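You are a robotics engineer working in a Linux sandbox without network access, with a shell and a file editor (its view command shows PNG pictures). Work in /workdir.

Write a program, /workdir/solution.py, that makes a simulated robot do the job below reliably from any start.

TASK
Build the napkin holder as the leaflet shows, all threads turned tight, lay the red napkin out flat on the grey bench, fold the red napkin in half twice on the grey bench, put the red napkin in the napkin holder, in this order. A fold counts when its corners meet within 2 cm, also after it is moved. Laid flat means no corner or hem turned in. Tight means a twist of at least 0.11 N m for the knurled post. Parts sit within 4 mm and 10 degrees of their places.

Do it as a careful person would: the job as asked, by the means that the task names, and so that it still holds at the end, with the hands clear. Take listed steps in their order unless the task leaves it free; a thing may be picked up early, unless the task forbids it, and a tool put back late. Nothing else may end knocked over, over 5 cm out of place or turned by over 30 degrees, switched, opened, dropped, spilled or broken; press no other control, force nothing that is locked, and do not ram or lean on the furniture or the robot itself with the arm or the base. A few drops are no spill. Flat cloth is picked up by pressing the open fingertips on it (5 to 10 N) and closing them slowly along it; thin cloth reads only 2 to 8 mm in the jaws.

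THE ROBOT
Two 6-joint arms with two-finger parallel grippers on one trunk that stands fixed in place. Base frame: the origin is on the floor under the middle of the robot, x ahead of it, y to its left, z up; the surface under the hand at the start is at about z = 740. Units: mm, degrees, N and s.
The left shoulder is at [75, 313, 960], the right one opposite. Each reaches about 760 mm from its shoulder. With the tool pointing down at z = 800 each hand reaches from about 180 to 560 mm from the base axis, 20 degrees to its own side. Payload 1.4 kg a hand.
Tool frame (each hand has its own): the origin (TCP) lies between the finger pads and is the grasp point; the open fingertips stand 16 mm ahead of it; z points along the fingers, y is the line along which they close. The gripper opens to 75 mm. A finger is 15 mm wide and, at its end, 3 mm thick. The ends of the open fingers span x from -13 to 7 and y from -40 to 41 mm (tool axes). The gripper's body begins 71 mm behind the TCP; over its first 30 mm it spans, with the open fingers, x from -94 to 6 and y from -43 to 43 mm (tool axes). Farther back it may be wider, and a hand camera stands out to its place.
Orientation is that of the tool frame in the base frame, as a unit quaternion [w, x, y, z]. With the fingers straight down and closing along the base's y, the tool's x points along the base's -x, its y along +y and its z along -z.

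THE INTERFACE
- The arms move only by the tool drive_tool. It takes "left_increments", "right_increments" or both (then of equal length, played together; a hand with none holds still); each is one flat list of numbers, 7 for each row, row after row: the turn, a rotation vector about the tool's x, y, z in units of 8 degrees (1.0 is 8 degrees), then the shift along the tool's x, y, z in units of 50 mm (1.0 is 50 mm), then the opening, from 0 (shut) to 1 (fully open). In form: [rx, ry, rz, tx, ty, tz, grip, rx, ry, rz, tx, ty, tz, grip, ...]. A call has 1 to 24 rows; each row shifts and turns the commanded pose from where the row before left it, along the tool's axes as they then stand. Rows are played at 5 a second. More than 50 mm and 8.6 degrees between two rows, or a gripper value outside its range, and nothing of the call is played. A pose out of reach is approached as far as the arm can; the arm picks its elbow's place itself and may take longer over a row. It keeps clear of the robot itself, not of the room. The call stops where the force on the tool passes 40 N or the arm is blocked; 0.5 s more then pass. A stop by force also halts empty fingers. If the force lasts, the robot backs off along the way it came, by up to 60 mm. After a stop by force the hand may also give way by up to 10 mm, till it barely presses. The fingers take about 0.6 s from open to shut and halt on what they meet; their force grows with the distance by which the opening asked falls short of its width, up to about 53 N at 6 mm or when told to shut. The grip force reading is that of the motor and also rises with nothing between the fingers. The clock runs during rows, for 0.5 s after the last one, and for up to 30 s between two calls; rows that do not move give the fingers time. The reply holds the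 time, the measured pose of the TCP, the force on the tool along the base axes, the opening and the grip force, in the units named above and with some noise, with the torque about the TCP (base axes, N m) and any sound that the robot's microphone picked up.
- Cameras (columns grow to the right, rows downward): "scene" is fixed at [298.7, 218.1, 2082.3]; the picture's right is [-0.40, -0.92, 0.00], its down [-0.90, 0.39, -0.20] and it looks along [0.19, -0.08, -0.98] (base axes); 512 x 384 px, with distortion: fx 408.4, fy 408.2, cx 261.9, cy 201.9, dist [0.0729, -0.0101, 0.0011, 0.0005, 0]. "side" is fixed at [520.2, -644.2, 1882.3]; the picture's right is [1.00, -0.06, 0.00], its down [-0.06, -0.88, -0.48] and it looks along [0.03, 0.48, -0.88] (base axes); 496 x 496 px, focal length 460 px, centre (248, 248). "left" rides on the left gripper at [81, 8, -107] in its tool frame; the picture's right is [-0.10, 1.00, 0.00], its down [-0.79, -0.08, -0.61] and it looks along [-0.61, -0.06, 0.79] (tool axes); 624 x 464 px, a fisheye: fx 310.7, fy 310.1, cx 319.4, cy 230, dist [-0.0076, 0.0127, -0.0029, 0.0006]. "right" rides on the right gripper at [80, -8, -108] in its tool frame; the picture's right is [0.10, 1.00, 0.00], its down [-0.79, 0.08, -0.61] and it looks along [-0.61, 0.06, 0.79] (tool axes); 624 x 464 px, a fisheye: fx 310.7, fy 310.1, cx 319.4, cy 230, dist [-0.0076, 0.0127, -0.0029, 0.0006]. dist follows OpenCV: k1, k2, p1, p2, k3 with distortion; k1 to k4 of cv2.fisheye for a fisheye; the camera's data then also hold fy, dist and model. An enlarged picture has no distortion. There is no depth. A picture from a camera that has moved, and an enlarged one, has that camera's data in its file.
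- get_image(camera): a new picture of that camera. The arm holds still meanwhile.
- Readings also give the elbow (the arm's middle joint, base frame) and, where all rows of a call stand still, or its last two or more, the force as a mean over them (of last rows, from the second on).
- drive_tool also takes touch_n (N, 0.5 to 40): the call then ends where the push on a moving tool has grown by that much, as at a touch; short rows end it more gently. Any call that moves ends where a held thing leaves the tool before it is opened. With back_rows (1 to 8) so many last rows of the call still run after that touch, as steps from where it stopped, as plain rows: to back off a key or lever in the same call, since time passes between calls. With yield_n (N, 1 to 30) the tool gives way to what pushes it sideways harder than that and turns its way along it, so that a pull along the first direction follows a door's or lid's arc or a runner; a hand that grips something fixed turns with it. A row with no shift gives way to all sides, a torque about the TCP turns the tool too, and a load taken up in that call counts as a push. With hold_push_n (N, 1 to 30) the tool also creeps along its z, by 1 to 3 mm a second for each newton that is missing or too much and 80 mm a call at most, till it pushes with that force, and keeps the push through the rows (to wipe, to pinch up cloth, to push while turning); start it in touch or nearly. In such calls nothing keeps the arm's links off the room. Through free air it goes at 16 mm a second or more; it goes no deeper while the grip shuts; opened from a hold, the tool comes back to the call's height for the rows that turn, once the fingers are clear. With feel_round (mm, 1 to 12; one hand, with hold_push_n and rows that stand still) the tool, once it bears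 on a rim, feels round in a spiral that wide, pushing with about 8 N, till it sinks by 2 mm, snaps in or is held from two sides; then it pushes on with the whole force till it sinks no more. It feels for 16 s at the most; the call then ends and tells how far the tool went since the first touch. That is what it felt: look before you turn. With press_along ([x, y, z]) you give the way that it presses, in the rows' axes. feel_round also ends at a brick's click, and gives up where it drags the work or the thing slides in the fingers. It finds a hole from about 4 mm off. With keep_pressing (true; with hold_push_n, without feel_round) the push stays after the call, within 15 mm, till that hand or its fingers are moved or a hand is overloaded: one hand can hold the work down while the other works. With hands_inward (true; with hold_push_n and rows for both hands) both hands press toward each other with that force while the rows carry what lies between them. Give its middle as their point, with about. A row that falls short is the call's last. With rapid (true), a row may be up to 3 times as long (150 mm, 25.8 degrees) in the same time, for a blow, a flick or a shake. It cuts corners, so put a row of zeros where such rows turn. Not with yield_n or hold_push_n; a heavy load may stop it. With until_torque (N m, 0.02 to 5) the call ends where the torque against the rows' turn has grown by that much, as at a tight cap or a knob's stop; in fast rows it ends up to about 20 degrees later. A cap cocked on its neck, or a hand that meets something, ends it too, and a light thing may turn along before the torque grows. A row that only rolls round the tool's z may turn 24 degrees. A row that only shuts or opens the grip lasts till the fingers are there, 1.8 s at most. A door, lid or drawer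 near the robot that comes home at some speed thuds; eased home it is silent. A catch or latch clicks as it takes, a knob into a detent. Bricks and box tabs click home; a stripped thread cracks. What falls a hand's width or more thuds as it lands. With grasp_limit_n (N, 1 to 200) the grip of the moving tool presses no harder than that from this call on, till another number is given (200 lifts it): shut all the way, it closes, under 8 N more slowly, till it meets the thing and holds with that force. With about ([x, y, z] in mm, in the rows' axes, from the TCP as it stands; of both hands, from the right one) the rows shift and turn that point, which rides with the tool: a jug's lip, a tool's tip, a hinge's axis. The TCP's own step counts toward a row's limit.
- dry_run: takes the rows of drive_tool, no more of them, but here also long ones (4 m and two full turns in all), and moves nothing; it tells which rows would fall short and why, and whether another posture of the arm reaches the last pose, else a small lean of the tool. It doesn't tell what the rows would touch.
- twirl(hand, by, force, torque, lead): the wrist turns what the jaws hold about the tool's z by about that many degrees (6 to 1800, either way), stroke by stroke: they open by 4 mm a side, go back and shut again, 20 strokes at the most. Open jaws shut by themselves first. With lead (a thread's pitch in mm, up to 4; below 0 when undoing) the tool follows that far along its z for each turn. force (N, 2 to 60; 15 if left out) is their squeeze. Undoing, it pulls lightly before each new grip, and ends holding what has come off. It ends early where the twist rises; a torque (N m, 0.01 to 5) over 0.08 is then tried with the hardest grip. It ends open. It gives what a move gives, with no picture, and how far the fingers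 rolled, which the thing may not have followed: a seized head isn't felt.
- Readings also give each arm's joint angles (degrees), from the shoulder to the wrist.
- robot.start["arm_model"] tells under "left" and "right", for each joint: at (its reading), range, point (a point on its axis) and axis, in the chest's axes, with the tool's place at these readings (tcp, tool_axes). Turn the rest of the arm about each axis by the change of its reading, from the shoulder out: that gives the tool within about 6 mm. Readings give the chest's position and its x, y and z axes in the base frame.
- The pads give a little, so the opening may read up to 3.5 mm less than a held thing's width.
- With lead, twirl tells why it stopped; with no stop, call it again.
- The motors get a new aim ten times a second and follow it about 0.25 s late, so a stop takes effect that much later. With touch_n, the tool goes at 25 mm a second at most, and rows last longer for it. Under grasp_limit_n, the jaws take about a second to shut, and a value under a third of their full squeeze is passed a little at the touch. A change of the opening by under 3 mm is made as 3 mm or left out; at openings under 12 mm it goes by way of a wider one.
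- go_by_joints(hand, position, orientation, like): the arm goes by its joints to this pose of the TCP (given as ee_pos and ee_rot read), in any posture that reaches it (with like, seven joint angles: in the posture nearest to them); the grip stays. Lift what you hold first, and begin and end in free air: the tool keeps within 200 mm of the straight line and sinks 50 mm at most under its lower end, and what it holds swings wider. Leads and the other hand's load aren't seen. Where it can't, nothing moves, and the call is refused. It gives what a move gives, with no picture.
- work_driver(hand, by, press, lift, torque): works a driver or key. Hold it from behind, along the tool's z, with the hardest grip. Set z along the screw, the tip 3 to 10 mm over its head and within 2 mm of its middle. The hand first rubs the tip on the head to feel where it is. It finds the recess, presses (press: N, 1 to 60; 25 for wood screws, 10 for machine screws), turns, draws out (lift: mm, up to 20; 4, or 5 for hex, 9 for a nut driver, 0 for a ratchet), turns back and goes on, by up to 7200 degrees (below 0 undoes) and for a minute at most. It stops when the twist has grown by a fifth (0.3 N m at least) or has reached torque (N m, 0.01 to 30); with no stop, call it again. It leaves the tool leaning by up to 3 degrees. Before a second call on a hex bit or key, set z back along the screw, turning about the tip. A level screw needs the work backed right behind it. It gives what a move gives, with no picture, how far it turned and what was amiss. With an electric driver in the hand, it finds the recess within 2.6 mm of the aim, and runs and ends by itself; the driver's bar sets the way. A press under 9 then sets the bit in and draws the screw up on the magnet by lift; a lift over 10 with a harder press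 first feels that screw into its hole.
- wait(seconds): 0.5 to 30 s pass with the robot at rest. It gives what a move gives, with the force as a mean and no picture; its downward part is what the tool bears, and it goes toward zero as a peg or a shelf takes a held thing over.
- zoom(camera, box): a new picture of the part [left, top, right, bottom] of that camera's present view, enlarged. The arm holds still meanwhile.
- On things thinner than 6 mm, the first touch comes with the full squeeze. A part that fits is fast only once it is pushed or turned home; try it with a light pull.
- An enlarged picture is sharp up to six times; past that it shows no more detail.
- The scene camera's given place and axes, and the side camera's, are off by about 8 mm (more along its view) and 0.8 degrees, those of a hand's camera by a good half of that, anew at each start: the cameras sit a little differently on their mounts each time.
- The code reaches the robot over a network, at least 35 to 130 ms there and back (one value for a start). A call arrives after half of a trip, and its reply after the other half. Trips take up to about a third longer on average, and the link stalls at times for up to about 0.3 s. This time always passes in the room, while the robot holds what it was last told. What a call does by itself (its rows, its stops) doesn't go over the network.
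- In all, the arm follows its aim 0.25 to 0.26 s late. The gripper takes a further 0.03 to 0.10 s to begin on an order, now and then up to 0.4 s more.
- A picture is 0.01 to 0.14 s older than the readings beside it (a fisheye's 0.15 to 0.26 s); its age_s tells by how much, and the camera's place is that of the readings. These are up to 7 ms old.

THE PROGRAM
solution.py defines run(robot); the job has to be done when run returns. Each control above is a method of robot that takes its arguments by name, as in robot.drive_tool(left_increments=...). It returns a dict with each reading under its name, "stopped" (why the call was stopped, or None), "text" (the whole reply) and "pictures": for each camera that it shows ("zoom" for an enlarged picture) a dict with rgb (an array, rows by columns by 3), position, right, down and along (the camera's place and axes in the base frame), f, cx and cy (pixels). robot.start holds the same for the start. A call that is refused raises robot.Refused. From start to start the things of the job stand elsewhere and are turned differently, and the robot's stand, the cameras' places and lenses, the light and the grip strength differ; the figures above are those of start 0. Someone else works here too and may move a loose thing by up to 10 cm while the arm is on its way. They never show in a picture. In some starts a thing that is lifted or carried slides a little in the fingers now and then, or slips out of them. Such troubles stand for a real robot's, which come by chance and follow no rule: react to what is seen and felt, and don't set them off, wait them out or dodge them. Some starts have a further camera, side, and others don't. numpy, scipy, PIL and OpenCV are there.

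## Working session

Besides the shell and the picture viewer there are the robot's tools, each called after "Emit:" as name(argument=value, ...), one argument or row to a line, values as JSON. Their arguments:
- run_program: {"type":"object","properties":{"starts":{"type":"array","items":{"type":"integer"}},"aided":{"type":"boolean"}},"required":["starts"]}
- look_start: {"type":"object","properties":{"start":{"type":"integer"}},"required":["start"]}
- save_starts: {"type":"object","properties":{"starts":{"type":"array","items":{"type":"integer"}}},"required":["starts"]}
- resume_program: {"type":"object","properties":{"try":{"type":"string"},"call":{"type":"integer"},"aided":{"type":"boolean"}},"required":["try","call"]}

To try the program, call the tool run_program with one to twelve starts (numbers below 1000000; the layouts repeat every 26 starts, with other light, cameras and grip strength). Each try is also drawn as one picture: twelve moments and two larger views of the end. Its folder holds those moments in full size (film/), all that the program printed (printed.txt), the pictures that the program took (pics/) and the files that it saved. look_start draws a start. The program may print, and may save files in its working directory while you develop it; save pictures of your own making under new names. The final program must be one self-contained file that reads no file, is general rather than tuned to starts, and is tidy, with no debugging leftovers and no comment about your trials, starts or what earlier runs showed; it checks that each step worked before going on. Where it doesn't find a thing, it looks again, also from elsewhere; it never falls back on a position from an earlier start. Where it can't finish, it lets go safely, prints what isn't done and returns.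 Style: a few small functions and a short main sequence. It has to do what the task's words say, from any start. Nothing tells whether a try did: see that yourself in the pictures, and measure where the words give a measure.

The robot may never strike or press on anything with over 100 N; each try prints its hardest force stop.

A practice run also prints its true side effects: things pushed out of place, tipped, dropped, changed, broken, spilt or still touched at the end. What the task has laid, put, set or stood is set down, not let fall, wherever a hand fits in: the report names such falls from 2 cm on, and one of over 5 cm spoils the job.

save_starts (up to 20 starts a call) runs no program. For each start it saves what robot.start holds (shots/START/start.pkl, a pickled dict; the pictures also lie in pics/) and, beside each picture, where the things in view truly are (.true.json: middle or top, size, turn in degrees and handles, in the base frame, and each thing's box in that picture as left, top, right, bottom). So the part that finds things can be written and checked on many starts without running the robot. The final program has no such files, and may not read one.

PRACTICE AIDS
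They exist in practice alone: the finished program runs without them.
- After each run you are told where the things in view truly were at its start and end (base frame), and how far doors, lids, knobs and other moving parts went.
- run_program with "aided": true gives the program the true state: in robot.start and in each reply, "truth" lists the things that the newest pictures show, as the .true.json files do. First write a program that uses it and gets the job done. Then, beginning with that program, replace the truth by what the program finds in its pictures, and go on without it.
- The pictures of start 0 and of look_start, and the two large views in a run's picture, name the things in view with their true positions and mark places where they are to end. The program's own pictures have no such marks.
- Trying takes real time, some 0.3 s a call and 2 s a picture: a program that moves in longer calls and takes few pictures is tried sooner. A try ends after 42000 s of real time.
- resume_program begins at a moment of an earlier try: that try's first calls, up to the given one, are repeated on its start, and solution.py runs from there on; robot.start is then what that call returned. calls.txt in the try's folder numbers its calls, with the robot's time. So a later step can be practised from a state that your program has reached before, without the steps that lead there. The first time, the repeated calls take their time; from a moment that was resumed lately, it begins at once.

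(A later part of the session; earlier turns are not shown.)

```bash
cd /workdir/dev && python3 - <<'E'
from util import *
for run,ns in (('051_start13',(269,270,271)),('051_start24',(230,231,232))):
    c=calls(run)
    for n in ns:
        print(run,n,c[n][2]['text'][-420:].replace('\n',' | '))
        print('  q',c[n][2]['right_joint angles'], c[n][2]['text'][:200].replace('\n',' | '))
E
```

```text
051_start13 269 e_rot: [-0.057, -0.151, 0.963, -0.218] | right_wrist_force: [-0.7, -1.0, 0.8] | right_moment: [0.09, -0.16, -0.05] | right_grip_width: 5.0 | right_grasp_force: 52.8 | right_joint angles: [27.2, 57.7, 0.0, 52.6, 84.6, 111.6, 12.3] | right_elbow: [276.0, -189.0, 1101.0] | right joints allow a turn about the tool's z of: [110.0, -130.0] | chest position: [-0.0, 0.1, 959.9] | chest axes: [[1.0, 0.0, 0.0], [0.0, 1.0, 0.0], [0.0, 0.0, 1.0]]
  q [27.2, 57.7, 0.0, 52.6, 84.6, 111.6, 12.3] time: 398.9 | left_ee_pos: [201.5, 452.2, 976.4] | left_ee_rot: [-0.011, -0.245, 0.969, -0.022] | left_wrist_force: [1.0, 1.1, 0.1] | left_moment: [-0.01, 0.06, -0.04] | left_grip_width: 14.8 | left_grasp_force: 
051_start13 270 e: 53.2 | right_joint angles: [27.4, 57.7, 0.0, 53.9, 84.7, 111.8, 12.0] | right_elbow: [276.2, -187.9, 1101.0] | right hand out of reach, approached as far as the arm can: row 2 (row 2: joint 4 at its end (1 is at the shoulder); short by 4.0 mm and 1.0 degrees) | right joints allow a turn about the tool's z of: [110.0, -130.0] | chest position: [-0.0, 0.1, 959.9] | chest axes: [[1.0, 0.0, 0.0], [0.0, 1.0, 0.0], [0.0, 0.0, 1.0]]
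  q [27.4, 57.7, 0.0, 53.9, 84.7, 111.8, 12.0] time: 400.0 | left_ee_pos: [201.5, 452.2, 976.4] | left_ee_rot: [-0.011, -0.245, 0.969, -0.022] | left_wrist_force: [0.9, 1.3, 0.5] | left_moment: [-0.03, 0.01, -0.02] | left_grip_width: 14.8 | left_grasp_force: 
051_start13 271 e: 52.8 | right_joint angles: [27.3, 57.6, 0.0, 53.7, 84.8, 111.8, 11.8] | right_elbow: [275.9, -189.0, 1100.8] | right hand out of reach, approached as far as the arm can: row 2 (row 2: joint 4 at its end (1 is at the shoulder); short by 5.0 mm and 1.0 degrees) | right joints allow a turn about the tool's z of: [110.0, -130.0] | chest position: [-0.0, 0.1, 959.9] | chest axes: [[1.0, 0.0, 0.0], [0.0, 1.0, 0.0], [0.0, 0.0, 1.0]]
  q [27.3, 57.6, 0.0, 53.7, 84.8, 111.8, 11.8] time: 401.0 | left_ee_pos: [201.5, 452.2, 976.4] | left_ee_rot: [-0.011, -0.245, 0.969, -0.022] | left_wrist_force: [-0.1, 1.3, 0.5] | left_moment: [-0.02, 0.03, -0.03] | left_grip_width: 14.8 | left_grasp_force:
051_start24 230 asp_force: 0.0 | right_joint angles: [55.0, 16.7, 0.0, 89.9, 77.5, 128.6, -44.0] | right_elbow: [114.9, -221.1, 1213.1] | right hand out of reach, approached as far as the arm can: row 19 (row 19: the arm would meet the other arm; short by 18.0 mm and 4.0 degrees) | right joints allow a turn about the tool's z of: [0.0, -70.0] | chest position: [-0.1, -0.1, 960.1] | chest axes: [[1.0, 0.0, 0.0], [0.0, 1.0, 0.0], [0.0, 0.0, 1.0]]
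  q [55.0, 16.7, 0.0, 89.9, 77.5, 128.6, -44.0] time: 345.7 | left_ee_pos: [352.3, -51.9, 861.0] | left_ee_rot: [-0.288, -0.11, 0.873, -0.377] | left_wrist_force: [-0.1, 0.4, 0.7] | left_moment: [0.06, 0.05, -0.02] | left_grip_width: 14.5 | left_grasp_force: 5
051_start24 231 grasp_force: 0.2 | right_joint angles: [55.0, 16.7, 0.0, 89.9, 77.5, 128.6, -44.0] | right_elbow: [115.2, -222.1, 1213.0] | right hand out of reach, approached as far as the arm can: row 1 (row 1: the arm would meet the other arm; short by 26.0 mm and 7.0 degrees) | right joints allow a turn about the tool's z of: [0.0, -70.0] | chest position: [-0.1, -0.1, 960.1] | chest axes: [[1.0, 0.0, 0.0], [0.0, 1.0, 0.0], [0.0, 0.0, 1.0]]
  q [55.0, 16.7, 0.0, 89.9, 77.5, 128.6, -44.0] time: 346.5 | left_ee_pos: [352.3, -51.9, 861.0] | left_ee_rot: [-0.288, -0.11, 0.874, -0.377] | left_wrist_force: [-0.4, 0.8, -0.4] | left_moment: [0.05, -0.01, 0.06] | left_grip_width: 14.5 | left_grasp_force: 
051_start24 232 grasp_force: 0.1 | right_joint angles: [55.0, 16.7, 0.0, 89.9, 77.5, 128.6, -44.0] | right_elbow: [115.2, -222.1, 1213.0] | right hand out of reach, approached as far as the arm can: row 1 (row 1: the arm would meet the other arm; short by 29.0 mm and 7.0 degrees) | right joints allow a turn about the tool's z of: [0.0, -70.0] | chest position: [-0.1, -0.1, 960.1] | chest axes: [[1.0, 0.0, 0.0], [0.0, 1.0, 0.0], [0.0, 0.0, 1.0]]
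  q [55.0, 16.7, 0.0, 89.9, 77.5, 128.6, -44.0] time: 347.3 | left_ee_pos: [352.3, -51.9, 861.0] | left_ee_rot: [-0.288, -0.11, 0.874, -0.377] | left_wrist_force: [-0.5, -0.2, 0.3] | left_moment: [0.02, -0.01, 0.04] | left_grip_width: 14.5 | left_grasp_force: 
```

```bash
cd /workdir && for s in 2 20 4 0; do echo == $s; grep -v "^   t[0-9]" runs/051_start$s/log.txt | grep -v "^  File\|^    [a-z~]\|stroke" | tail -22 | cut -c1-170; ls runs/051_start$s | grep ck_ | tr '\n' ' '; done
```

```text
== 2
   drag [131. -81.  32.] [-80.   0.   0.]
[checkpoint post: call 29]
   pick left 3.019413073160802 1524 29.6
       err [ 3.6  3.7 -2.8] tilt 84/83
   pick left -inf None None
Traceback (most recent call last):
<run_path>.Failed: no hand can get at a post

EXC Failed('no hand can get at a post') ['run:2228', 'build_holder:1786', 'fit_step:1768', 'pick_up:1475']
ck_29.pkl == 20
   drag [-131.  -81.   32.] [-159.7   58.1    0. ]
[checkpoint post: call 91]
   pick left 7.18867259033866 356 29.6
       err [ 0.9  2.5 -1. ] tilt 82/83
   pick left 2.381492143872089 356 29.6
   [106 stopped] stopped in row 7 (left hand): the held thing left the tool; the commanded pose is now the measured one
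Trying again: a post slipped out of the left hand.
[checkpoint post: call 115]
   pick left -1.8062098384334624 1493 23.6
       err [-0.3  3.6 -2.4] tilt 81/83
   pick left -inf None None
Traceback (most recent call last):
<run_path>.Failed: no hand can get at a post

EXC Failed('no hand can get at a post') ['run:2228', 'build_holder:1786', 'fit_step:1768', 'pick_up:1475']
ck_115.pkl ck_91.pkl == 4
       err [-2.1 -1.  -2.4] tilt 90/90
   pick left 0.1987021159575772 197 20
       err [-0.4  0.9 -4. ] tilt 90/90
   pick left -2.4931806605352103 257 20
       err [-0.5 -0.9 -4.4] tilt 90/90
Trying again: a rail does not lie still.
[checkpoint rail: call 794]
   pick left 5.997920910159243 197 20
       err [-0.5 -0.   0.2] tilt 90/90
   pick left 5.526005666488192 257 20
       err [-2.2 -1.  -2.2] tilt 90/90
   pick left 0.6298159767926245 197 20
       err [-0.6  1.1 -3.8] tilt 90/90
   pick left -2.14165560938173 257 20
       err [-0.8 -1.  -4.2] tilt 90/90
Trying again: a rail does not lie still.
[checkpoint rail: call 815]
Traceback (most recent call last):
<run_path>.Failed: a rail cannot be fitted

EXC Failed('a rail cannot be fitted') ['run:2135', 'run:2228', 'build_holder:1796']
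ck_143.pkl ck_158.pkl ck_174.pkl ck_255.pkl ck_272.pkl ck_293.pkl ck_318.pkl ck_336.pkl ck_34.pkl ck_353.pkl ck_374.pkl ck_395.pkl ck_416.pkl ck_437.pkl ck_458.pkl ck_47.pkl ck_479.pkl ck_500.pkl ck_521.pkl ck_542.pkl ck_563.pkl ck_584.pkl ck_605.pkl ck_626.pkl ck_647.pkl ck_668.pkl ck_67.pkl ck_689.pkl ck_710.pkl ck_731.pkl ck_752.pkl ck_773.pkl ck_794.pkl ck_815.pkl == 0
       err [-0.1 -2.7  5.3] tilt 46/46
       err [-3.8 -2.8  2.8] tilt 46/46
       err [-4.  -3.   4.7] tilt 46/46
[checkpoint post: call 244]
       err [-0.6 -5.2  0.2] tilt 0/1
   push post (0, 0, 0) [-0.1  0.7  1.7  0.2  0.   0.1] [ 0.8 -0.3  4.3] 3.2 err [-1.5 -5.3  0.6] tilt 0/0
[checkpoint post: call 387]
   pick left 7.879385244224197 72 20
       err [ 3.7  3.4 -0.2] tilt 1/0
   pick left 7.792563169399687 72 20
   [398 stopped] stopped in row 6 (left hand): the held thing left the tool; the commanded pose is now the measured one
Trying again: a rail slipped out of the left hand.
Traceback (most recent call last):
<run_path>.Lost: a rail slipped out of the left hand

During handling of the above exception, another exception occurred:

Traceback (most recent call last):
<run_path>.Failed: a rail is nowhere to be seen

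EXC Failed('a rail is nowhere to be seen') ['run:2135', 'run:2228', 'build_holder:1791', 'search:1280']
ck_101.pkl ck_122.pkl ck_209.pkl ck_225.pkl ck_244.pkl ck_387.pkl ck_88.pkl 
```

```bash
cd /workdir && grep -v "^   t[0-9]" runs/051_start4/log.txt | grep -v "^  File\|^    [a-z~]\|stroke" | awk '/call 255/,/call 353/' | cut -c1-170; cd dev; python3 - <<'E'
from util import *
for run,n,pi in (('051_start2',29,0),('051_start20',115,0)):
    room=ck(run,n); part=room.parts[pi]; hand=room.rig.left
    print(run,[ (p.kind.name,p.middle.round()) for p in room.parts], at(room.board), heading(room.board[:3,0]), heading(part.pose[:3,2]))
    for dz in (0,-2.5):
        p0=part.pose; part.pose=moved(p0,dz*Z)
        m,o=pick_margins(room,hand,part)
        w=seating_grips(room,part)
        order=np.argsort(-m)[:8]
        print(dz,[(n,round(m[n],1),round(gaps_beside(POST,inv(POST.grips[n]),POST.widths[n],w[0]).max(),1)) for n in order])
        part.pose=p0
E
```

```text
[checkpoint post: call 255]
   pick left 7.87938523816881 72 20
       err [ 3.2  2.5 -0.1] tilt 1/0
   pick left 7.7967864810432275 72 20
       err [ 2.3  4.1 -1.7] tilt 2/1
[checkpoint rail: call 272]
   meeting 23.503715184189 68
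       err [ 2.  -1.5  1.3] tilt 32/32
       err [-3.   0.2  0.4] tilt 32/32
       err [-3.7  0.6  0.1] tilt 31/32
[checkpoint rail: call 293]
       err [-2.2 -7.4 -0.4] tilt 1/2
   push rail (0, 0, 0) [-2.  -0.4 -2.6  0.1  0.4 -0.3] [-0.6  0.4  3.5] -1.4 err [-3.3 -5.7 -1.7] tilt 0/3
   press 8 [-1.8 -0.4 -3.8  0.1  0.6 -0.4] [-0.6  0.3  6.7] 
   [315 heard] snap
   press 14 [-1.6  0.2 -6.1 -0.   0.6 -0.3] [ 0.4  0.  12.4] snap
[checkpoint rail: call 318]
   pick left 7.766044445551133 84 20
       err [ 0.2  4.1 -3.1] tilt 2/0
   pick left 7.637221841031104 142 20
       err [ 1.   5.2 -4.1] tilt 5/0
   pick left 7.593510197656022 142 20
       err [ 2.1  2.7 -3.5] tilt 5/4
[checkpoint rail: call 336]
   meeting -inf None
Trying again: the rail sits badly in the left hand.
[checkpoint rail: call 353]
051_start2 [('post', array([662., 395., 751.])), ('post', array([374., 499., 757.])), ('rail', array([507., 438., 778.])), ('rail', array([481., 503., 778.])), ('name plate', array([320., 402., 769.]))] [439.38 448.82 740.  ] -68.53996983576583 -88.89133725595642
0 [(np.int64(1905), np.float64(1.8), np.float64(-2.5)), (np.int64(1908), np.float64(1.7), np.float64(0.7)), (np.int64(1898), np.float64(1.4), np.float64(1.2)), (np.int64(1912), np.float64(1.3), np.float64(2.7)), (np.int64(1524), np.float64(1.2), np.float64(8.4)), (np.int64(1902), np.float64(1.0), np.float64(2.3)), (np.int64(1528), np.float64(0.7), np.float64(4.2)), (np.int64(1529), np.float64(0.6), np.float64(11.6))]
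-2.5 [(np.int64(1898), np.float64(0.7), np.float64(1.2)), (np.int64(1902), np.float64(0.3), np.float64(2.3)), (np.int64(1524), np.float64(-1.5), np.float64(8.4)), (np.int64(1900), np.float64(-1.8), np.float64(2.8)), (np.int64(1528), np.float64(-1.9), np.float64(4.2)), (np.int64(1529), np.float64(-1.9), np.float64(11.6)), (np.int64(1905), np.float64(-2.1), np.float64(-2.5)), (np.int64(1908), np.float64(-3.3), np.float64(0.7))]
051_start20 [('post', array([371., 344., 760.])), ('post', array([280., 277., 756.])), ('rail', array([448., 280., 778.])), ('rail', array([469., 347., 778.])), ('name plate', array([281., 371., 769.]))] [402.31 331.58 740.  ] -107.91165034536952 180.0
0 [(np.int64(2119), np.float64(6.0), np.float64(-9.4)), (np.int64(2123), np.float64(6.0), np.float64(-3.0)), (np.int64(2115), np.float64(6.0), np.float64(-3.0)), (np.int64(763), np.float64(5.9), np.float64(-17.6)), (np.int64(1101), np.float64(4.0), np.float64(-2.1)), (np.int64(2121), np.float64(3.5), np.float64(0.1)), (np.int64(1905), np.float64(2.8), np.float64(-2.5)), (np.int64(1092), np.float64(2.3), np.float64(-3.0))]
-2.5 [(np.int64(2115), np.float64(6.0), np.float64(-3.0)), (np.int64(2119), np.float64(2.9), np.float64(-9.4)), (np.int64(1101), np.float64(2.4), np.float64(-2.1)), (np.int64(2121), np.float64(2.3), np.float64(0.1)), (np.int64(1511), np.float64(2.0), np.float64(-15.2)), (np.int64(1885), np.float64(2.0), np.float64(-3.2)), (np.int64(2123), np.float64(1.1), np.float64(-3.0)), (np.int64(763), np.float64(0.9), np.float64(-17.6))]
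```

```bash
cd /workdir/dev; python3 - <<'E'
from util import *
room=ck('051_start4',336); part=room.parts[3]; g=room.rig.left; g.part=part
w=seating_grips(room,part); print(w, g.width, untwist(g.grasp@RAIL.grips[142]))
print(gaps_beside(RAIL,g.grasp,g.width,w[0]).round(1))
print(gaps_beside(RAIL,inv(RAIL.grips[142]),6,w[0]).round(1))
print(plan_meeting(room,g,part,inv(RAIL.grips[142]),6,*w)[::2], plan_meeting(room,g,part,g.grasp,g.width,*w)[::2])
print(seat_margins(room,part,room.holder).max(0).round(1))
for n in (72,84,142): print(n, untwist(RAIL.grips[n]), RAIL.grips[n][:3,2], gaps_beside(RAIL,inv(RAIL.grips[n]),6,w[0]).round(1), plan_meeting(room,g,part,inv(RAIL.grips[n]),6,*w)[::2])
# start 24
c=calls('051_start24'); r=c[232][2]
import glob
n=max(int(f.split('ck_')[1][:-4]) for f in glob.glob('/workdir/runs/051_start24/ck_*'))
room=ck('051_start24',n); L,R=room.rig.hands
L.update(r);R.update(r)
a,b=arm_balls(L,L.pose,14),arm_balls(R,R.pose,57)
d=norm(a[:,None,:3]-b[:,:3])-a[:,3:]-b[:,3]
for k in np.argsort(d,None)[:6]:
    i,j=np.unravel_index(k,d.shape); print(round(d[i,j],1),i,j,len(a),a[i],b[j], hand_balls(14)[i] if i<len(hand_balls(14)) else 'link', hand_balls(57)[j] if j<len(hand_balls(57)) else 'link')
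E
```

```text
(array([ 0,  1,  2,  3,  4,  5,  6,  7,  8,  9, 10, 11, 12, 13, 14, 15, 16, 17, 19, 20, 21, 22, 23, 24, 25, 26, 28, 29, 30, 31, 32, 33, 34, 35, 36, 37, 39, 40, 41, 42,
       43, 44, 45, 46, 48, 49, 50, 51, 52, 53, 54, 55, 56, 59, 60, 61, 62, 63, 64, 65, 66, 69]), array([ 8.  ,  8.  ,  6.64,  6.64,  6.64,  6.64,  2.64,  0.11,  0.11,  2.64,  7.13,  7.13,  5.79,  5.79,  5.79,  5.79,  1.88, -0.38,  1.88,  7.13,  7.13,  5.79,  5.79,
        5.79,  5.79,  1.88, -0.38,  1.88,  4.54,  4.54,  3.3 ,  3.3 ,  3.3 ,  3.3 , -0.35, -4.13, -0.35,  4.54,  4.54,  3.3 ,  3.3 ,  3.3 ,  3.3 , -0.35, -4.13, -0.35,
        0.36,  0.36, -0.74, -0.74, -0.74, -0.74, -3.97, -3.97,  0.36,  0.36, -0.74, -0.74, -0.74, -0.74, -3.97, -3.97])) 4.4 [-0.19 -0.83 -1.21 -2.54  1.68  0.1 ]
[-41.7 -37.6 -42.6 -33.4 -39.6 -32.  -25.5 -31.3 -33.8 -42.3 -66.7 -46.5 -69.  -46.8 -36.9 -76.9 -30.1 -43.7 -58.5 -24.2 -29.  -28.2 -31.5 -26.2 -18.7 -24.4 -24.3 -22.2
 -63.3 -43.8 -64.5 -42.7 -36.2 -71.4 -25.8 -41.  -55.9 -20.5 -11.  -19.9 -18.3 -29.1 -13.6 -13.5 -22.3 -29.6 -39.3 -38.9 -40.1 -33.7 -38.1 -27.6 -23.8 -38.5  -7.2   3.
  -2.6  -3.8 -12.7  -2.7   2.8 -12.7]
[-35.  -38.6 -36.4 -36.2 -39.6 -24.3 -22.4 -30.9 -33.1 -36.4 -62.4 -35.  -55.8 -45.7 -40.7 -67.6 -26.1 -35.9 -56.5 -22.3 -22.7 -24.1 -27.8 -25.8 -15.7 -22.7 -26.4 -22.2
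 -72.8 -41.6 -66.4 -51.1 -40.2 -83.6 -34.  -40.8 -64.4 -19.3  -5.4 -13.5 -12.5 -25.1  -9.9  -8.3 -22.1 -25.2 -40.3 -38.2 -41.9 -34.8 -40.7 -35.5 -26.8 -44.6  -4.7  10.7
   2.5   3.6 -11.5   2.5   8.5  -7.3]
(np.float64(25.531559896264625), np.int64(61)) (-inf, None)
[38.3 38.3 39.6 21.8 21.8 39.6 24.1  5.5  5.5 24.1 35.8 39.2 42.  22.4 19.5 38.5 26.5  5.7  3.5 22.8 39.2 35.8 38.5 19.5 22.4 42.  22.8  3.5  5.7 26.5 31.6 38.6 45.6
 21.1 15.5 38.9 30.   4.2 -0.2 22.8 38.6 31.6 38.9 15.5 21.1 45.6 22.8 -0.2  4.2 30.  25.5 36.1 43.2 17.8  9.5 40.6 34.7  0.7 -5.5 17.6 36.1 25.5 40.6  9.5 17.8 43.2
 17.6 -5.5  0.7 34.7]
72 [   0.    -53.37   59.76 -116.4   116.4    20.53] [ 0.    0.34 -0.94] [-57.1 -62.2 -46.  -81.8 -60.9 -45.6 -93.4 -50.4 -36.4 -23.5 -36.2 -43.8 -23.9 -49.4 -42.1 -45.4 -51.4 -26.3 -25.4 -36.2 -43.8 -23.9 -49.4 -42.1 -45.4 -51.4 -37.4 -25.4
 -20.9 -32.2 -21.1 -37.1 -16.8 -29.1 -27.9 -24.7 -23.9 -20.9 -32.2 -21.1 -37.1 -16.8 -29.1 -27.9 -11.7 -23.9 -16.2 -28.4 -22.2 -29.1   4.4 -22.4 -28.7 -17.1 -16.2 -28.4
 -22.2 -29.1   4.4 -22.4 -28.7 -17.1] (np.float64(19.816729899775684), np.int64(64))
84 [   1.29  -53.37   59.53  119.6  -127.28  -43.53] [-0.32  0.34 -0.88] [-28.8 -40.1 -25.6 -44.  -26.5 -36.8 -36.1 -29.2 -21.7 -20.5 -42.6 -52.5 -28.5 -63.6 -42.3 -43.4 -67.2 -34.4 -24.9 -17.8 -29.  -24.6 -26.8   1.5 -27.7 -31.5   5.1 -22.3
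 -52.5 -59.5 -39.7 -75.9 -52.1 -40.7 -82.6 -42.7 -24.4  -7.2 -22.8  -9.8 -24.7   7.9 -10.6 -17.6  25.1  -4.9 -35.3 -46.8 -28.  -47.7 -36.  -44.5 -43.4 -25.9  10.2  -4.4
   7.3 -10.8  18.9   3.3   0.1  11.3] (np.float64(29.019955722627415), np.int64(44))
142 [   1.29   50.63   59.53  119.6  -127.28  -43.53] [-0.32  0.34 -0.88] [-35.  -38.6 -36.4 -36.2 -39.6 -24.3 -22.4 -30.9 -33.1 -36.4 -62.4 -35.  -55.8 -45.7 -40.7 -67.6 -26.1 -35.9 -56.5 -22.3 -22.7 -24.1 -27.8 -25.8 -15.7 -22.7 -26.4 -22.2
 -72.8 -41.6 -66.4 -51.1 -40.2 -83.6 -34.  -40.8 -64.4 -19.3  -5.4 -13.5 -12.5 -25.1  -9.9  -8.3 -22.1 -25.2 -40.3 -38.2 -41.9 -34.8 -40.7 -35.5 -26.8 -44.6  -4.7  10.7
   2.5   3.6 -11.5   2.5   8.5  -7.3] (np.float64(25.531559896264625), np.int64(61))
53.7 93 67 104 [330.09  44.82 983.56  28.  ] [ 336.05  -25.68 1045.73   12.5 ] [  90.    0. -118.   28.] [-79.5 -41.  -60.   12.5]
59.6 93 76 104 [330.09  44.82 983.56  28.  ] [ 315.34  -22.6  1062.19   17.  ] [  90.    0. -118.   28.] [-76. -30. -84.  17.]
63.9 93 77 104 [330.09  44.82 983.56  28.  ] [ 288.89  -30.53 1050.45   17.  ] [  90.    0. -118.   28.] [-76.   0. -84.  17.]
66.0 102 67 104 [ 408.84   95.68 1028.88   64.  ] [ 336.05  -25.68 1045.73   12.5 ] link [-79.5 -41.  -60.   12.5]
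71.7 93 69 104 [330.09  44.82 983.56  28.  ] [ 337.21  -42.09 1054.2    12.5 ] [  90.    0. -118.   28.] [-61.  -41.  -60.   12.5]
72.6 101 76 104 [ 360.14  124.21 1057.01   64.  ] [ 315.34  -22.6  1062.19   17.  ] link [-76. -30. -84.  17.]
```

```bash
cd /workdir/dev; python3 - <<'E'
from util import *
import glob
def gap(L,R,tl,tr,wl,wr,show=False):
    out=[]
    for h,t,w in ((L,tl,wl),(R,tr,wr)):
        upper, fore, wrist, _ = arm_frames(h.side, inverse(h.side,t))
        links = np.r_[np.linspace(at(upper), at(fore), 5), np.linspace(at(fore), at(wrist), 5)]
        out.append(np.r_[place_balls(t, hand_balls(w)), np.c_[links, np.full(10, 64.0)]])
    a,b=out
    d=norm(a[:,None,:3]-b[:,:3])-a[:,3:]-b[:,3]
    big=(a[:,3:]>15)&(b[:,3]>15)
    i,j=np.unravel_index(np.argmin(np.where(big,d,999)),d.shape)
    return round(d.min(),1), round(d[i,j],1), (hand_balls(wl)[i] if i<len(hand_balls(wl)) else 'link%d'%(i-len(hand_balls(wl)))), (hand_balls(wr)[j] if j<len(hand_balls(wr)) else 'link%d'%(j-len(hand_balls(wr))))
room=ck('051_start4',336); L,R=room.rig.hands
for run in sorted(glob.glob('/workdir/runs/0[45]*')):
    run=run.split('/')[-1]
    try: c=calls(run)
    except Exception: continue
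    best=[]
    for n,(k,a,r) in enumerate(c):
        if 'left_ee_pos' in r and norm(np.subtract(r['left_ee_pos'],r['right_ee_pos']))<260:
            g=gap(L,R,readpose(r,'left'),readpose(r,'right'),round(r['left_grip_width']),round(r['right_grip_width']))
            best.append((g[1],n,g,'MEET' if 'other arm' in r['text'] else ''))
    if best:
        print(run,min(best,key=lambda b:b[0])[1:], [b[1:] for b in best if b[3]][:1])
E
```

```text
040_start9 (99, (np.float64(1.1), np.float64(54.4), array([-76.,   0., -84.,  17.]), array([  90.,    0., -118.,   28.])), '') []
044_start9 (19, (np.float64(81.9), np.float64(117.9), array([-76., -30., -84.,  17.]), 'link9'), '') []
045_start7 (94, (np.float64(-3.0), np.float64(51.2), array([  90.,    0., -118.,   28.]), array([-44., -30., -84.,  17.])), '') []
045_start9 (94, (np.float64(3.0), np.float64(19.4), array([-76.,   0., -84.,  17.]), array([  90.,    0., -118.,   28.])), '') []
046_start7 (291, (np.float64(5.3), np.float64(9.8), array([-12.,  30., -84.,  17.]), array([  90.,    0., -118.,   28.])), '') []
046_start9 (90, (np.float64(2.6), np.float64(35.3), array([-76.,   0., -84.,  17.]), array([  90.,    0., -118.,   28.])), '') []
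047_start7 (145, (np.float64(-1.7), np.float64(19.4), array([-76.,   0., -84.,  17.]), array([  90.,    0., -118.,   28.])), '') []
047_start9 (38, (np.float64(4.8), np.float64(28.3), array([-76.,   0., -84.,  17.]), array([  90.,    0., -118.,   28.])), '') []
048_start7 (43, (np.float64(2.4), np.float64(56.9), array([  90.,    0., -118.,   28.]), array([-12., -30., -84.,  17.])), '') []
048_start9 (39, (np.float64(3.7), np.float64(23.9), array([-76.,   0., -84.,  17.]), array([  90.,    0., -118.,   28.])), '') []
049_start4 (160, (np.float64(5.8), np.float64(35.1), array([-76.,  30., -84.,  17.]), array([  90.,    0., -118.,   28.])), '') []
049_start7 (386, (np.float64(11.0), np.float64(11.0), array([  90.,    0., -118.,   28.]), array([-76.,   0., -84.,  17.])), '') []
049_start9 (38, (np.float64(-0.5), np.float64(61.5), array([-76., -30., -84.,  17.]), array([  90.,    0., -118.,   28.])), '') []
050_start2 (136, (np.float64(5.1), np.float64(33.2), array([-76.,   0., -84.,  17.]), array([  90.,    0., -118.,   28.])), '') []
050_start9 (384, (np.float64(1.1), np.float64(1.1), array([  90.,    0., -118.,   28.]), array([-76.,   0., -84.,  17.])), '') []
051_start0 (114, (np.float64(4.2), np.float64(19.3), array([  90.,    0., -118.,   28.]), array([-12., -30., -84.,  17.])), '') []
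051_start13 (257, (np.float64(-6.3), np.float64(1.0), array([-76.,  30., -84.,  17.]), array([-12., -30., -84.,  17.])), '') []
051_start24 (123, (np.float64(-2.3), np.float64(24.9), array([-76.,   0., -84.,  17.]), array([  90.,    0., -118.,   28.])), '') [(230, (np.float64(45.9), np.float64(51.5), array([  90.,    0., -118.,   28.]), array([-76., -30., -84.,  17.])), 'MEET')]
051_start4 (286, (np.float64(20.6), np.float64(20.6), array([-76.,  30., -84.,  17.]), array([  90.,    0., -118.,   28.])), '') []
```

```bash
cd /workdir/dev; python3 - <<'E'
from util import *
import glob
exec(open('/dev/stdin').read()) if 0 else None
def gap(L,R,tl,tr,wl,wr,show=False):
    out=[]
    for h,t,w in ((L,tl,wl),(R,tr,wr)):
        upper, fore, wrist, _ = arm_frames(h.side, inverse(h.side,t))
        links = np.r_[np.linspace(at(upper), at(fore), 5), np.linspace(at(fore), at(wrist), 5)]
        out.append(np.r_[place_balls(t, hand_balls(w)), np.c_[links, np.full(10, 64.0)]])
    a,b=out
    d=norm(a[:,None,:3]-b[:,:3])-a[:,3:]-b[:,3]
    i,j=np.unravel_index(np.argmin(d),d.shape)
    return round(d.min(),1), (hand_balls(wl)[i] if i<len(hand_balls(wl)) else 'link%d'%(i-len(hand_balls(wl)))), (hand_balls(wr)[j] if j<len(hand_balls(wr)) else 'link%d'%(j-len(hand_balls(wr)))), carry(inv(tr),carry(tl,(81,8,-107))).round()
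room=ck('051_start4',336); L,R=room.rig.hands
c=calls('051_start24')
r=c[230][2]; t=readpose(r,'right'); rows=np.reshape(c[231][1]['right_increments'],(-1,7))
for row in rows:
    t=t@twist(np.r_[row[3:6]*50,row[:3]*8]); print(at(t).round(), gap(L,R,readpose(r,'left'),t,14,57))
E
```

```text
[ 329.  -99. 1021.] (np.float64(30.2), array([  90.,    0., -118.,   28.]), array([-79.5, -41. , -60. ,  12.5]), array([-142.,  -26.,   -5.]))
[ 317.  -74. 1024.] (np.float64(30.2), array([  90.,    0., -118.,   28.]), array([-79.5, -41. , -60. ,  12.5]), array([-117.,  -35.,   16.]))
[ 302.  -49. 1027.] (np.float64(39.3), 'link7', array([-79.5, -41. , -60. ,  12.5]), array([-92., -40.,  38.]))
[ 284.  -24. 1029.] (np.float64(36.8), array([  90.,    0., -118.,   28.]), array([ -5.5, -30. ,  14. ,   1.5]), array([-66., -39.,  62.]))
[285. -24. 999.] (np.float64(16.7), array([  90.,    0., -118.,   28.]), array([ -9.75, -30.75,   7.  ,   2.25]), array([-47., -51.,  41.]))
[285. -23. 969.] (np.float64(10.3), array([  90.,    0., -118.,   28.]), array([-14.25, -31.25,   0.  ,   2.75]), array([-29., -62.,  20.]))
[285. -23. 939.] (np.float64(14.2), array([  90.,    0., -118.,   28.]), array([ -1. , -36.5, -32. ,   8. ]), array([-10., -74.,  -0.]))
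[285. -23. 939.] (np.float64(14.2), array([  90.,    0., -118.,   28.]), array([ -1. , -36.5, -32. ,   8. ]), array([-10., -74.,  -0.]))
```

```bash
cd /workdir && python3 - <<'E'
import re
def sub(path, old, new, count=1):
    s=open(path).read(); assert s.count(old)>=1,(path,old); assert count!=1 or s.count(old)==1,(path,old,s.count(old)); open(path,'w').write(s.replace(old,new))
sub('src/a_geometry.py','''    """A step did not work."""
''','''    """A step did not work."""


class Mishap(Failed):
    """A step went amiss, and may be tried again."""
''')
sub('src/f_assemble.py','''class Lost(Failed):
    """A part is not where it should be, or not in the fingers."""


''','')
s=open('src/f_assemble.py').read().replace('Lost','Mishap'); open('src/f_assemble.py','w').write(s)
sub('src/b_robot.py','raise Failed(f"the {self.name} hand cannot reach','raise Mishap(f"the {self.name} hand cannot reach')
sub('src/c_plan.py','''        self.parts, self.heap, self.clutter = [], [], []
''','''        self.parts, self.heap, self.clutter = [], [], []
        self.mishaps, self.chance = 0, np.random.default_rng(0)

    def whims(self, shape):
        """Random additions to the scores of plans, so that after mishaps other plans get their turn."""
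        return self.chance.normal(0, min(self.mishaps, 4), shape)
''')
sub('src/c_plan.py','''def route(room, hand, goal, margin=12.0):''','''def route(room, hand, goal, margin):''')
sub('src/c_plan.py','''    aside, chance = hand.side * 110 * Y + 40 * Z, np.random.default_rng(0)''','''    aside, chance = hand.side * 110 * Y + 40 * Z, room.chance''')
sub('src/c_plan.py','''        if gap > best_gap:
            best, best_gap = path, gap
        if gap >= 0:
            break
    if best_gap < -8:
        raise Failed(''','''        if gap > best_gap:
            best, best_gap = path, gap
        if gap >= 0:
            break
    if best_gap < 4 - margin:
        raise Mishap(''')
sub('src/c_plan.py','''    for _ in range(3):
        path = route(room, hand, goal)
        if not hand.follow(path + path[-1:], opening):
            length, angle = apart(hand.pose, goal)
            if length < 9 and angle < 2.2:
                return
            hand.command = hand.read.copy()
    raise Failed(f"the {hand.name} hand is blocked")''','''    """Move a hand through the air; where it is held up, it tries a wider way."""
    for margin in (12, 30, 50):
        path = route(room, hand, goal, margin)
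        hand.follow(path + path[-1:], opening)
        if np.all(np.array(apart(hand.pose, goal)) < np.array((9, 2.2)) * (1 if margin == 12 else 1.6)):
            return
        hand.command = hand.read.copy()
    raise Mishap(f"the {hand.name} hand is blocked")''')
sub('src/c_plan.py','raise Failed(f"the {hand.name} hand cannot look at','raise Mishap(f"the {hand.name} hand cannot look at')

# parts
sub('src/e_parts.py','''    """One part: where it is, and its seat in the holder's frame."""

    def __init__(self, kind, seat, where=None):
        self.kind, self.seat, self.pose, self.balls = kind, seat, where, kind.balls
        self.fast, self.on_board = False, where is not None
''','''    """One part: where it is, its seat in the holder's frame, and its stand, if it has one, in the board's."""

    def __init__(self, kind, seat, stand=None):
        self.kind, self.seat, self.stand, self.balls = kind, seat, stand, kind.balls
        self.pose, self.fast, self.on_board = None, False, stand is not None
''')
sub('src/e_parts.py','''room.board @ shift(35 * s, 59, BOARD_TOP))''','''shift(35 * s, 59, BOARD_TOP))''')
sub('src/e_parts.py','''room.board @ shift(0, -128, BOARD_TOP) @ turn(Z, 90))
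    room.parts = posts + rails + [plate]''','''shift(0, -128, BOARD_TOP) @ turn(Z, 90))
    room.parts = posts + rails + [plate]
    place_board(room, room.board)''')
sub('src/e_parts.py','''    if part.on_board and measure(room, part, rig.overview(), (4, 4, 1), (2, 2, 3)):
        part.pose = last
        return
    part.on_board, part.pose = False, None
''','''    if part.stand is not None:
        part.pose = stand = room.board @ part.stand
        part.on_board = measure(room, part, rig.overview(), (4, 4, 1), (2, 2, 3))
        if part.on_board:
            part.pose = stand
            return
    part.pose = None
''')
sub('src/e_parts.py','''    raise Failed(f"a {part.kind.name} is nowhere to be seen")''','''    part.pose = last
    raise Mishap(f"a {part.kind.name} is nowhere to be seen")''')
sub('src/e_parts.py','''def relocate(room):''','''def place_board(room, board):
    room.board = board
    for part in room.parts:
        if part.on_board:
            part.pose = board @ part.stand


def relocate(room):''')
sub('src/e_parts.py','''        for part in room.parts:
            if part.on_board:
                part.pose = board @ inv(room.board) @ part.pose
        room.board = board
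    park''','''        place_board(room, board)
    park''')

# assembly
sub('src/f_assemble.py','''    numbers, merits = numbers[gaps > 3], (merits + 1.5 * np.minimum(gaps, 9) - 8)[gaps > 3]
''','''    wide = gaps > np.clip(gaps.max() - 2, -2, 4)
    numbers, merits = numbers[wide], (merits + np.minimum(gaps, 9) + 0.6 * np.minimum(gaps, 18) - 12)[wide]
''')
sub('src/f_assemble.py','''np.minimum(slack, 14) + merits + 8 * downward, -np.inf)''','''np.minimum(slack, 14) + merits + 8 * downward + room.whims(slack.shape), -np.inf)''')
sub('src/f_assemble.py','''        gap = min(ball_gap(balls[balls[:, 3] > 15], big) for balls in (arm_balls(taker, t, JAW_SPAN) for t in (theirs[i, k], look)))
        gap = min(gap, ''','''        gap = min(ball_gap(balls[balls[:, 3] > 15], big) for balls in (arm_balls(taker, t, JAW_SPAN) for t in (theirs[i, k], look)))
        gap = min(gap, ball_gap(place_balls(backed(look, 50), hand_balls(JAW_SPAN)), big) - 20)
        gap = min(gap, ''')
sub('src/f_assemble.py','''    turning = np.array([apart(hand.aim, t)[1] for t in part.pose @ kind.grips])
    near = norm(at(hand.aim) - part.middle) < 150
    margins = margins - 2 * (part.pose @ kind.grips)[:, 2, 2] - near * turning / 12
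    best, tried = (-np.inf, None, None), 0
    for n in np.argsort(-margins):
        if margins[n] < -3 or margins[n] <= best[0] or tried == 12:
            break
        score = margins[n]
        if hand is room.rig.right:
            score += 0 if n in numbers else -6
        elif gaps_beside(kind, inv(kind.grips[n]), kind.widths[n], numbers).max() > 6:
            tried += 1
            score += min(0, plan_meeting(room, hand, part, inv(kind.grips[n]), kind.widths[n], numbers, merits)[0] / 4 - 5)
        else:
            continue
        if score > best[0]:''','''    scores = np.where(margins > -2, margins - 2 * (part.pose @ kind.grips)[:, 2, 2] + room.whims(len(margins)) / 3, -np.inf)
    if norm(at(hand.aim) - part.middle) < 150:
        scores -= np.array([apart(hand.aim, t) for t in backed(part.pose @ kind.grips, LOOK_BACK)]) @ (1 / 40, 1 / 12)
    best, tried = (-np.inf, None, None), 0
    for n in np.argsort(-scores):
        if scores[n] <= best[0] or tried == 12:
            break
        score = scores[n] - 9 * (hand is room.rig.left or n not in numbers)
        if hand is room.rig.left and gaps_beside(kind, inv(kind.grips[n]), kind.widths[n], numbers).max() > 6:
            tried += 1
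            score += np.clip(plan_meeting(room, hand, part, inv(kind.grips[n]), kind.widths[n], numbers, merits)[0] / 4 + 2, 0, 9)
        if score > best[0]:''')
sub('src/f_assemble.py','''            raise Failed(f"no hand can get at a {part.kind.name}")
        look = backed(part.pose @ part.kind.grips[number], LOOK_BACK)
        if seen and np.all(np.array(apart(look, hand.pose)) < (25, 17)):
            close_on''','''            raise Mishap(f"no hand can get at a {part.kind.name}")
        look = backed(part.pose @ part.kind.grips[number], LOOK_BACK)
        if seen is not None and np.all(np.array(apart(look, hand.pose)) < (25, 17)):
            part.pose = seen
            close_on''')
sub('src/f_assemble.py','''        seen = measure(room, part, view, (6, 6, 3), 8)
        if not seen and (part.on_board or not spot(room, part, view, view)):
            raise Mishap(f"a {part.kind.name} is not where it was")
''','''        seen = part.pose if measure(room, part, view, (6, 6, 3), 8) else None
        if seen is None and (part.on_board or not spot(room, part, view, view)):
            raise Mishap(f"a {part.kind.name} is not where it was")
        if not part.on_board:
            part.pose = bedded(room, part.kind, part.pose)
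''')
sub('src/f_assemble.py','''    if tool is None:
        put_down(room, giver)''','''    if tool is None or room.mishaps % 4 == 3:
        put_down(room, giver)''')
sub('src/f_assemble.py','''        giver.part = part
        park(room, taker)
        put_down(room, giver)
        raise
''','''        giver.part = part
        raise
''')
sub('src/f_assemble.py','''    travel(room, hand, moved(seat @ inv(hand.grasp), 64 * Z))
''','''    aloft = np.array([moved(seat @ inv(hand.grasp), height * Z) for height in (64, 55, 46)])
    travel(room, hand, aloft[np.argmax(np.minimum(hand.slack(aloft), 1))])
''')
s=open('src/f_assemble.py').read()
s=s[:s.index('def build_holder')]+'''def find_again(room, part):
    """Look anew at the bench and at the part, be it held or loose."""
    relocate(room)
    for hand in room.rig.hands:
        if hand.part:
            return check_grasp(room, hand)
    search(room, part)


def persist(room, what, step, recover, most=10):
    """Take steps till one tells that the thing is done; after a mishap, recover first."""
    room.mishaps, amiss = 0, False
    for _ in range(3 * most):
        try:
            if amiss:
                recover()
            amiss = False
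            if step():
                return
        except Mishap as mishap:
            print(f"Trying again: {mishap}.")
            room.mishaps, amiss = room.mishaps + 1, True
        if room.mishaps > most:
            break
        checkpoint(room, what)
    raise Failed(f"I could not {what}")


def build_holder(room):
    """Fit the parts in the leaflet's order."""
    list_parts(room)
    for part in room.parts[:2]:
        persist(room, "find both posts", lambda: search(room, part) or True, lambda: relocate(room), 3)
    for part in room.parts:
        persist(room, f"fit a {part.kind.name}", lambda: fit_step(room, part), lambda: find_again(room, part))
'''
s=s.replace('''        place_holder(room, room.holder)


def find_again''','''        place_holder(room, room.holder)
    return part.fast


def find_again''')
open('src/f_assemble.py','w').write(s)
E
cat tests/asm1.py; grep -n "def relink" -A12 tests/common.py; python3 build.py tests/common.py tests/asm1.py; cd dev; python3 - <<'E'
from util import *
import time
for run,n,pi in (('051_start2',29,0),('051_start20',115,0),('051_start4',318,3),('051_start4',353,3),('051_start0',387,2)):
    room=ck(run,n); part=room.parts[pi]; room.mishaps=0; room.chance=np.random.default_rng(0)
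    w=seating_grips(room,part); t=time.time()
    r=[choose_pick(room,h,part,w) for h in room.rig.hands]; print(run,r,time.time()-t)
    k=r[0][1]; print('   ',plan_meeting(room,room.rig.left,part,inv(part.kind.grips[k]),part.kind.widths[k],*w)[::2], gaps_beside(part.kind,inv(part.kind.grips[k]),part.kind.widths[k],w[0]).max())
E
```

```text
@guard
def run(robot):
    room = surveyed(robot); rig = room.rig
    park(room, *rig.hands); find_clutter(room)
    build_holder(room)
    park(room, *rig.hands); checkpoint(room, 'built'); say('built', rig.robot.n)
59:def relink(room):
60-    for p in room.parts: p.kind = {'post': POST, 'rail': RAIL}.get(p.kind.name, PLATE); p.balls = p.kind.balls
61-def tp(room, name='knurled post'):
62-    room.rig.robot.get_image(camera='side'); return [(t['centre'], t['yaw'], t['tilt']) for t in things(room.rig, name) if 'centre' in t and t['centre'][1] < 0]
051_start2 [(np.float64(3.019413073160802), np.int64(1524), np.float64(29.6)), (-inf, None, None)] 0.890390157699585
    (np.float64(31.38029123250686), np.int64(1)) 8.404408579731536
051_start20 [(np.float64(-1.0594085474480064), np.int64(2115), np.float64(38.8)), (-inf, None, None)] 2.2109837532043457
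    (-inf, None) -3.0435868941606303
051_start4 [(np.float64(7.766044445551133), np.int64(84), np.int64(20)), (-inf, None, None)] 2.4855265617370605
    (np.float64(29.0391650520618), np.int64(64)) 25.14338659197451
051_start4 [(np.float64(5.9979357814157055), np.int64(197), np.int64(20)), (np.float64(-3.0020642185842945), np.int64(256), np.int64(20))] 0.694223165512085
    (np.float64(33.14061777841087), np.int64(12)) 38.03864344596357
051_start0 [(np.float64(7.766044447121613), np.int64(96), np.int64(20)), (-inf, None, None)] 1.4502274990081787
    (np.float64(29.150828272070708), np.int64(38)) 25.958115706791215
```

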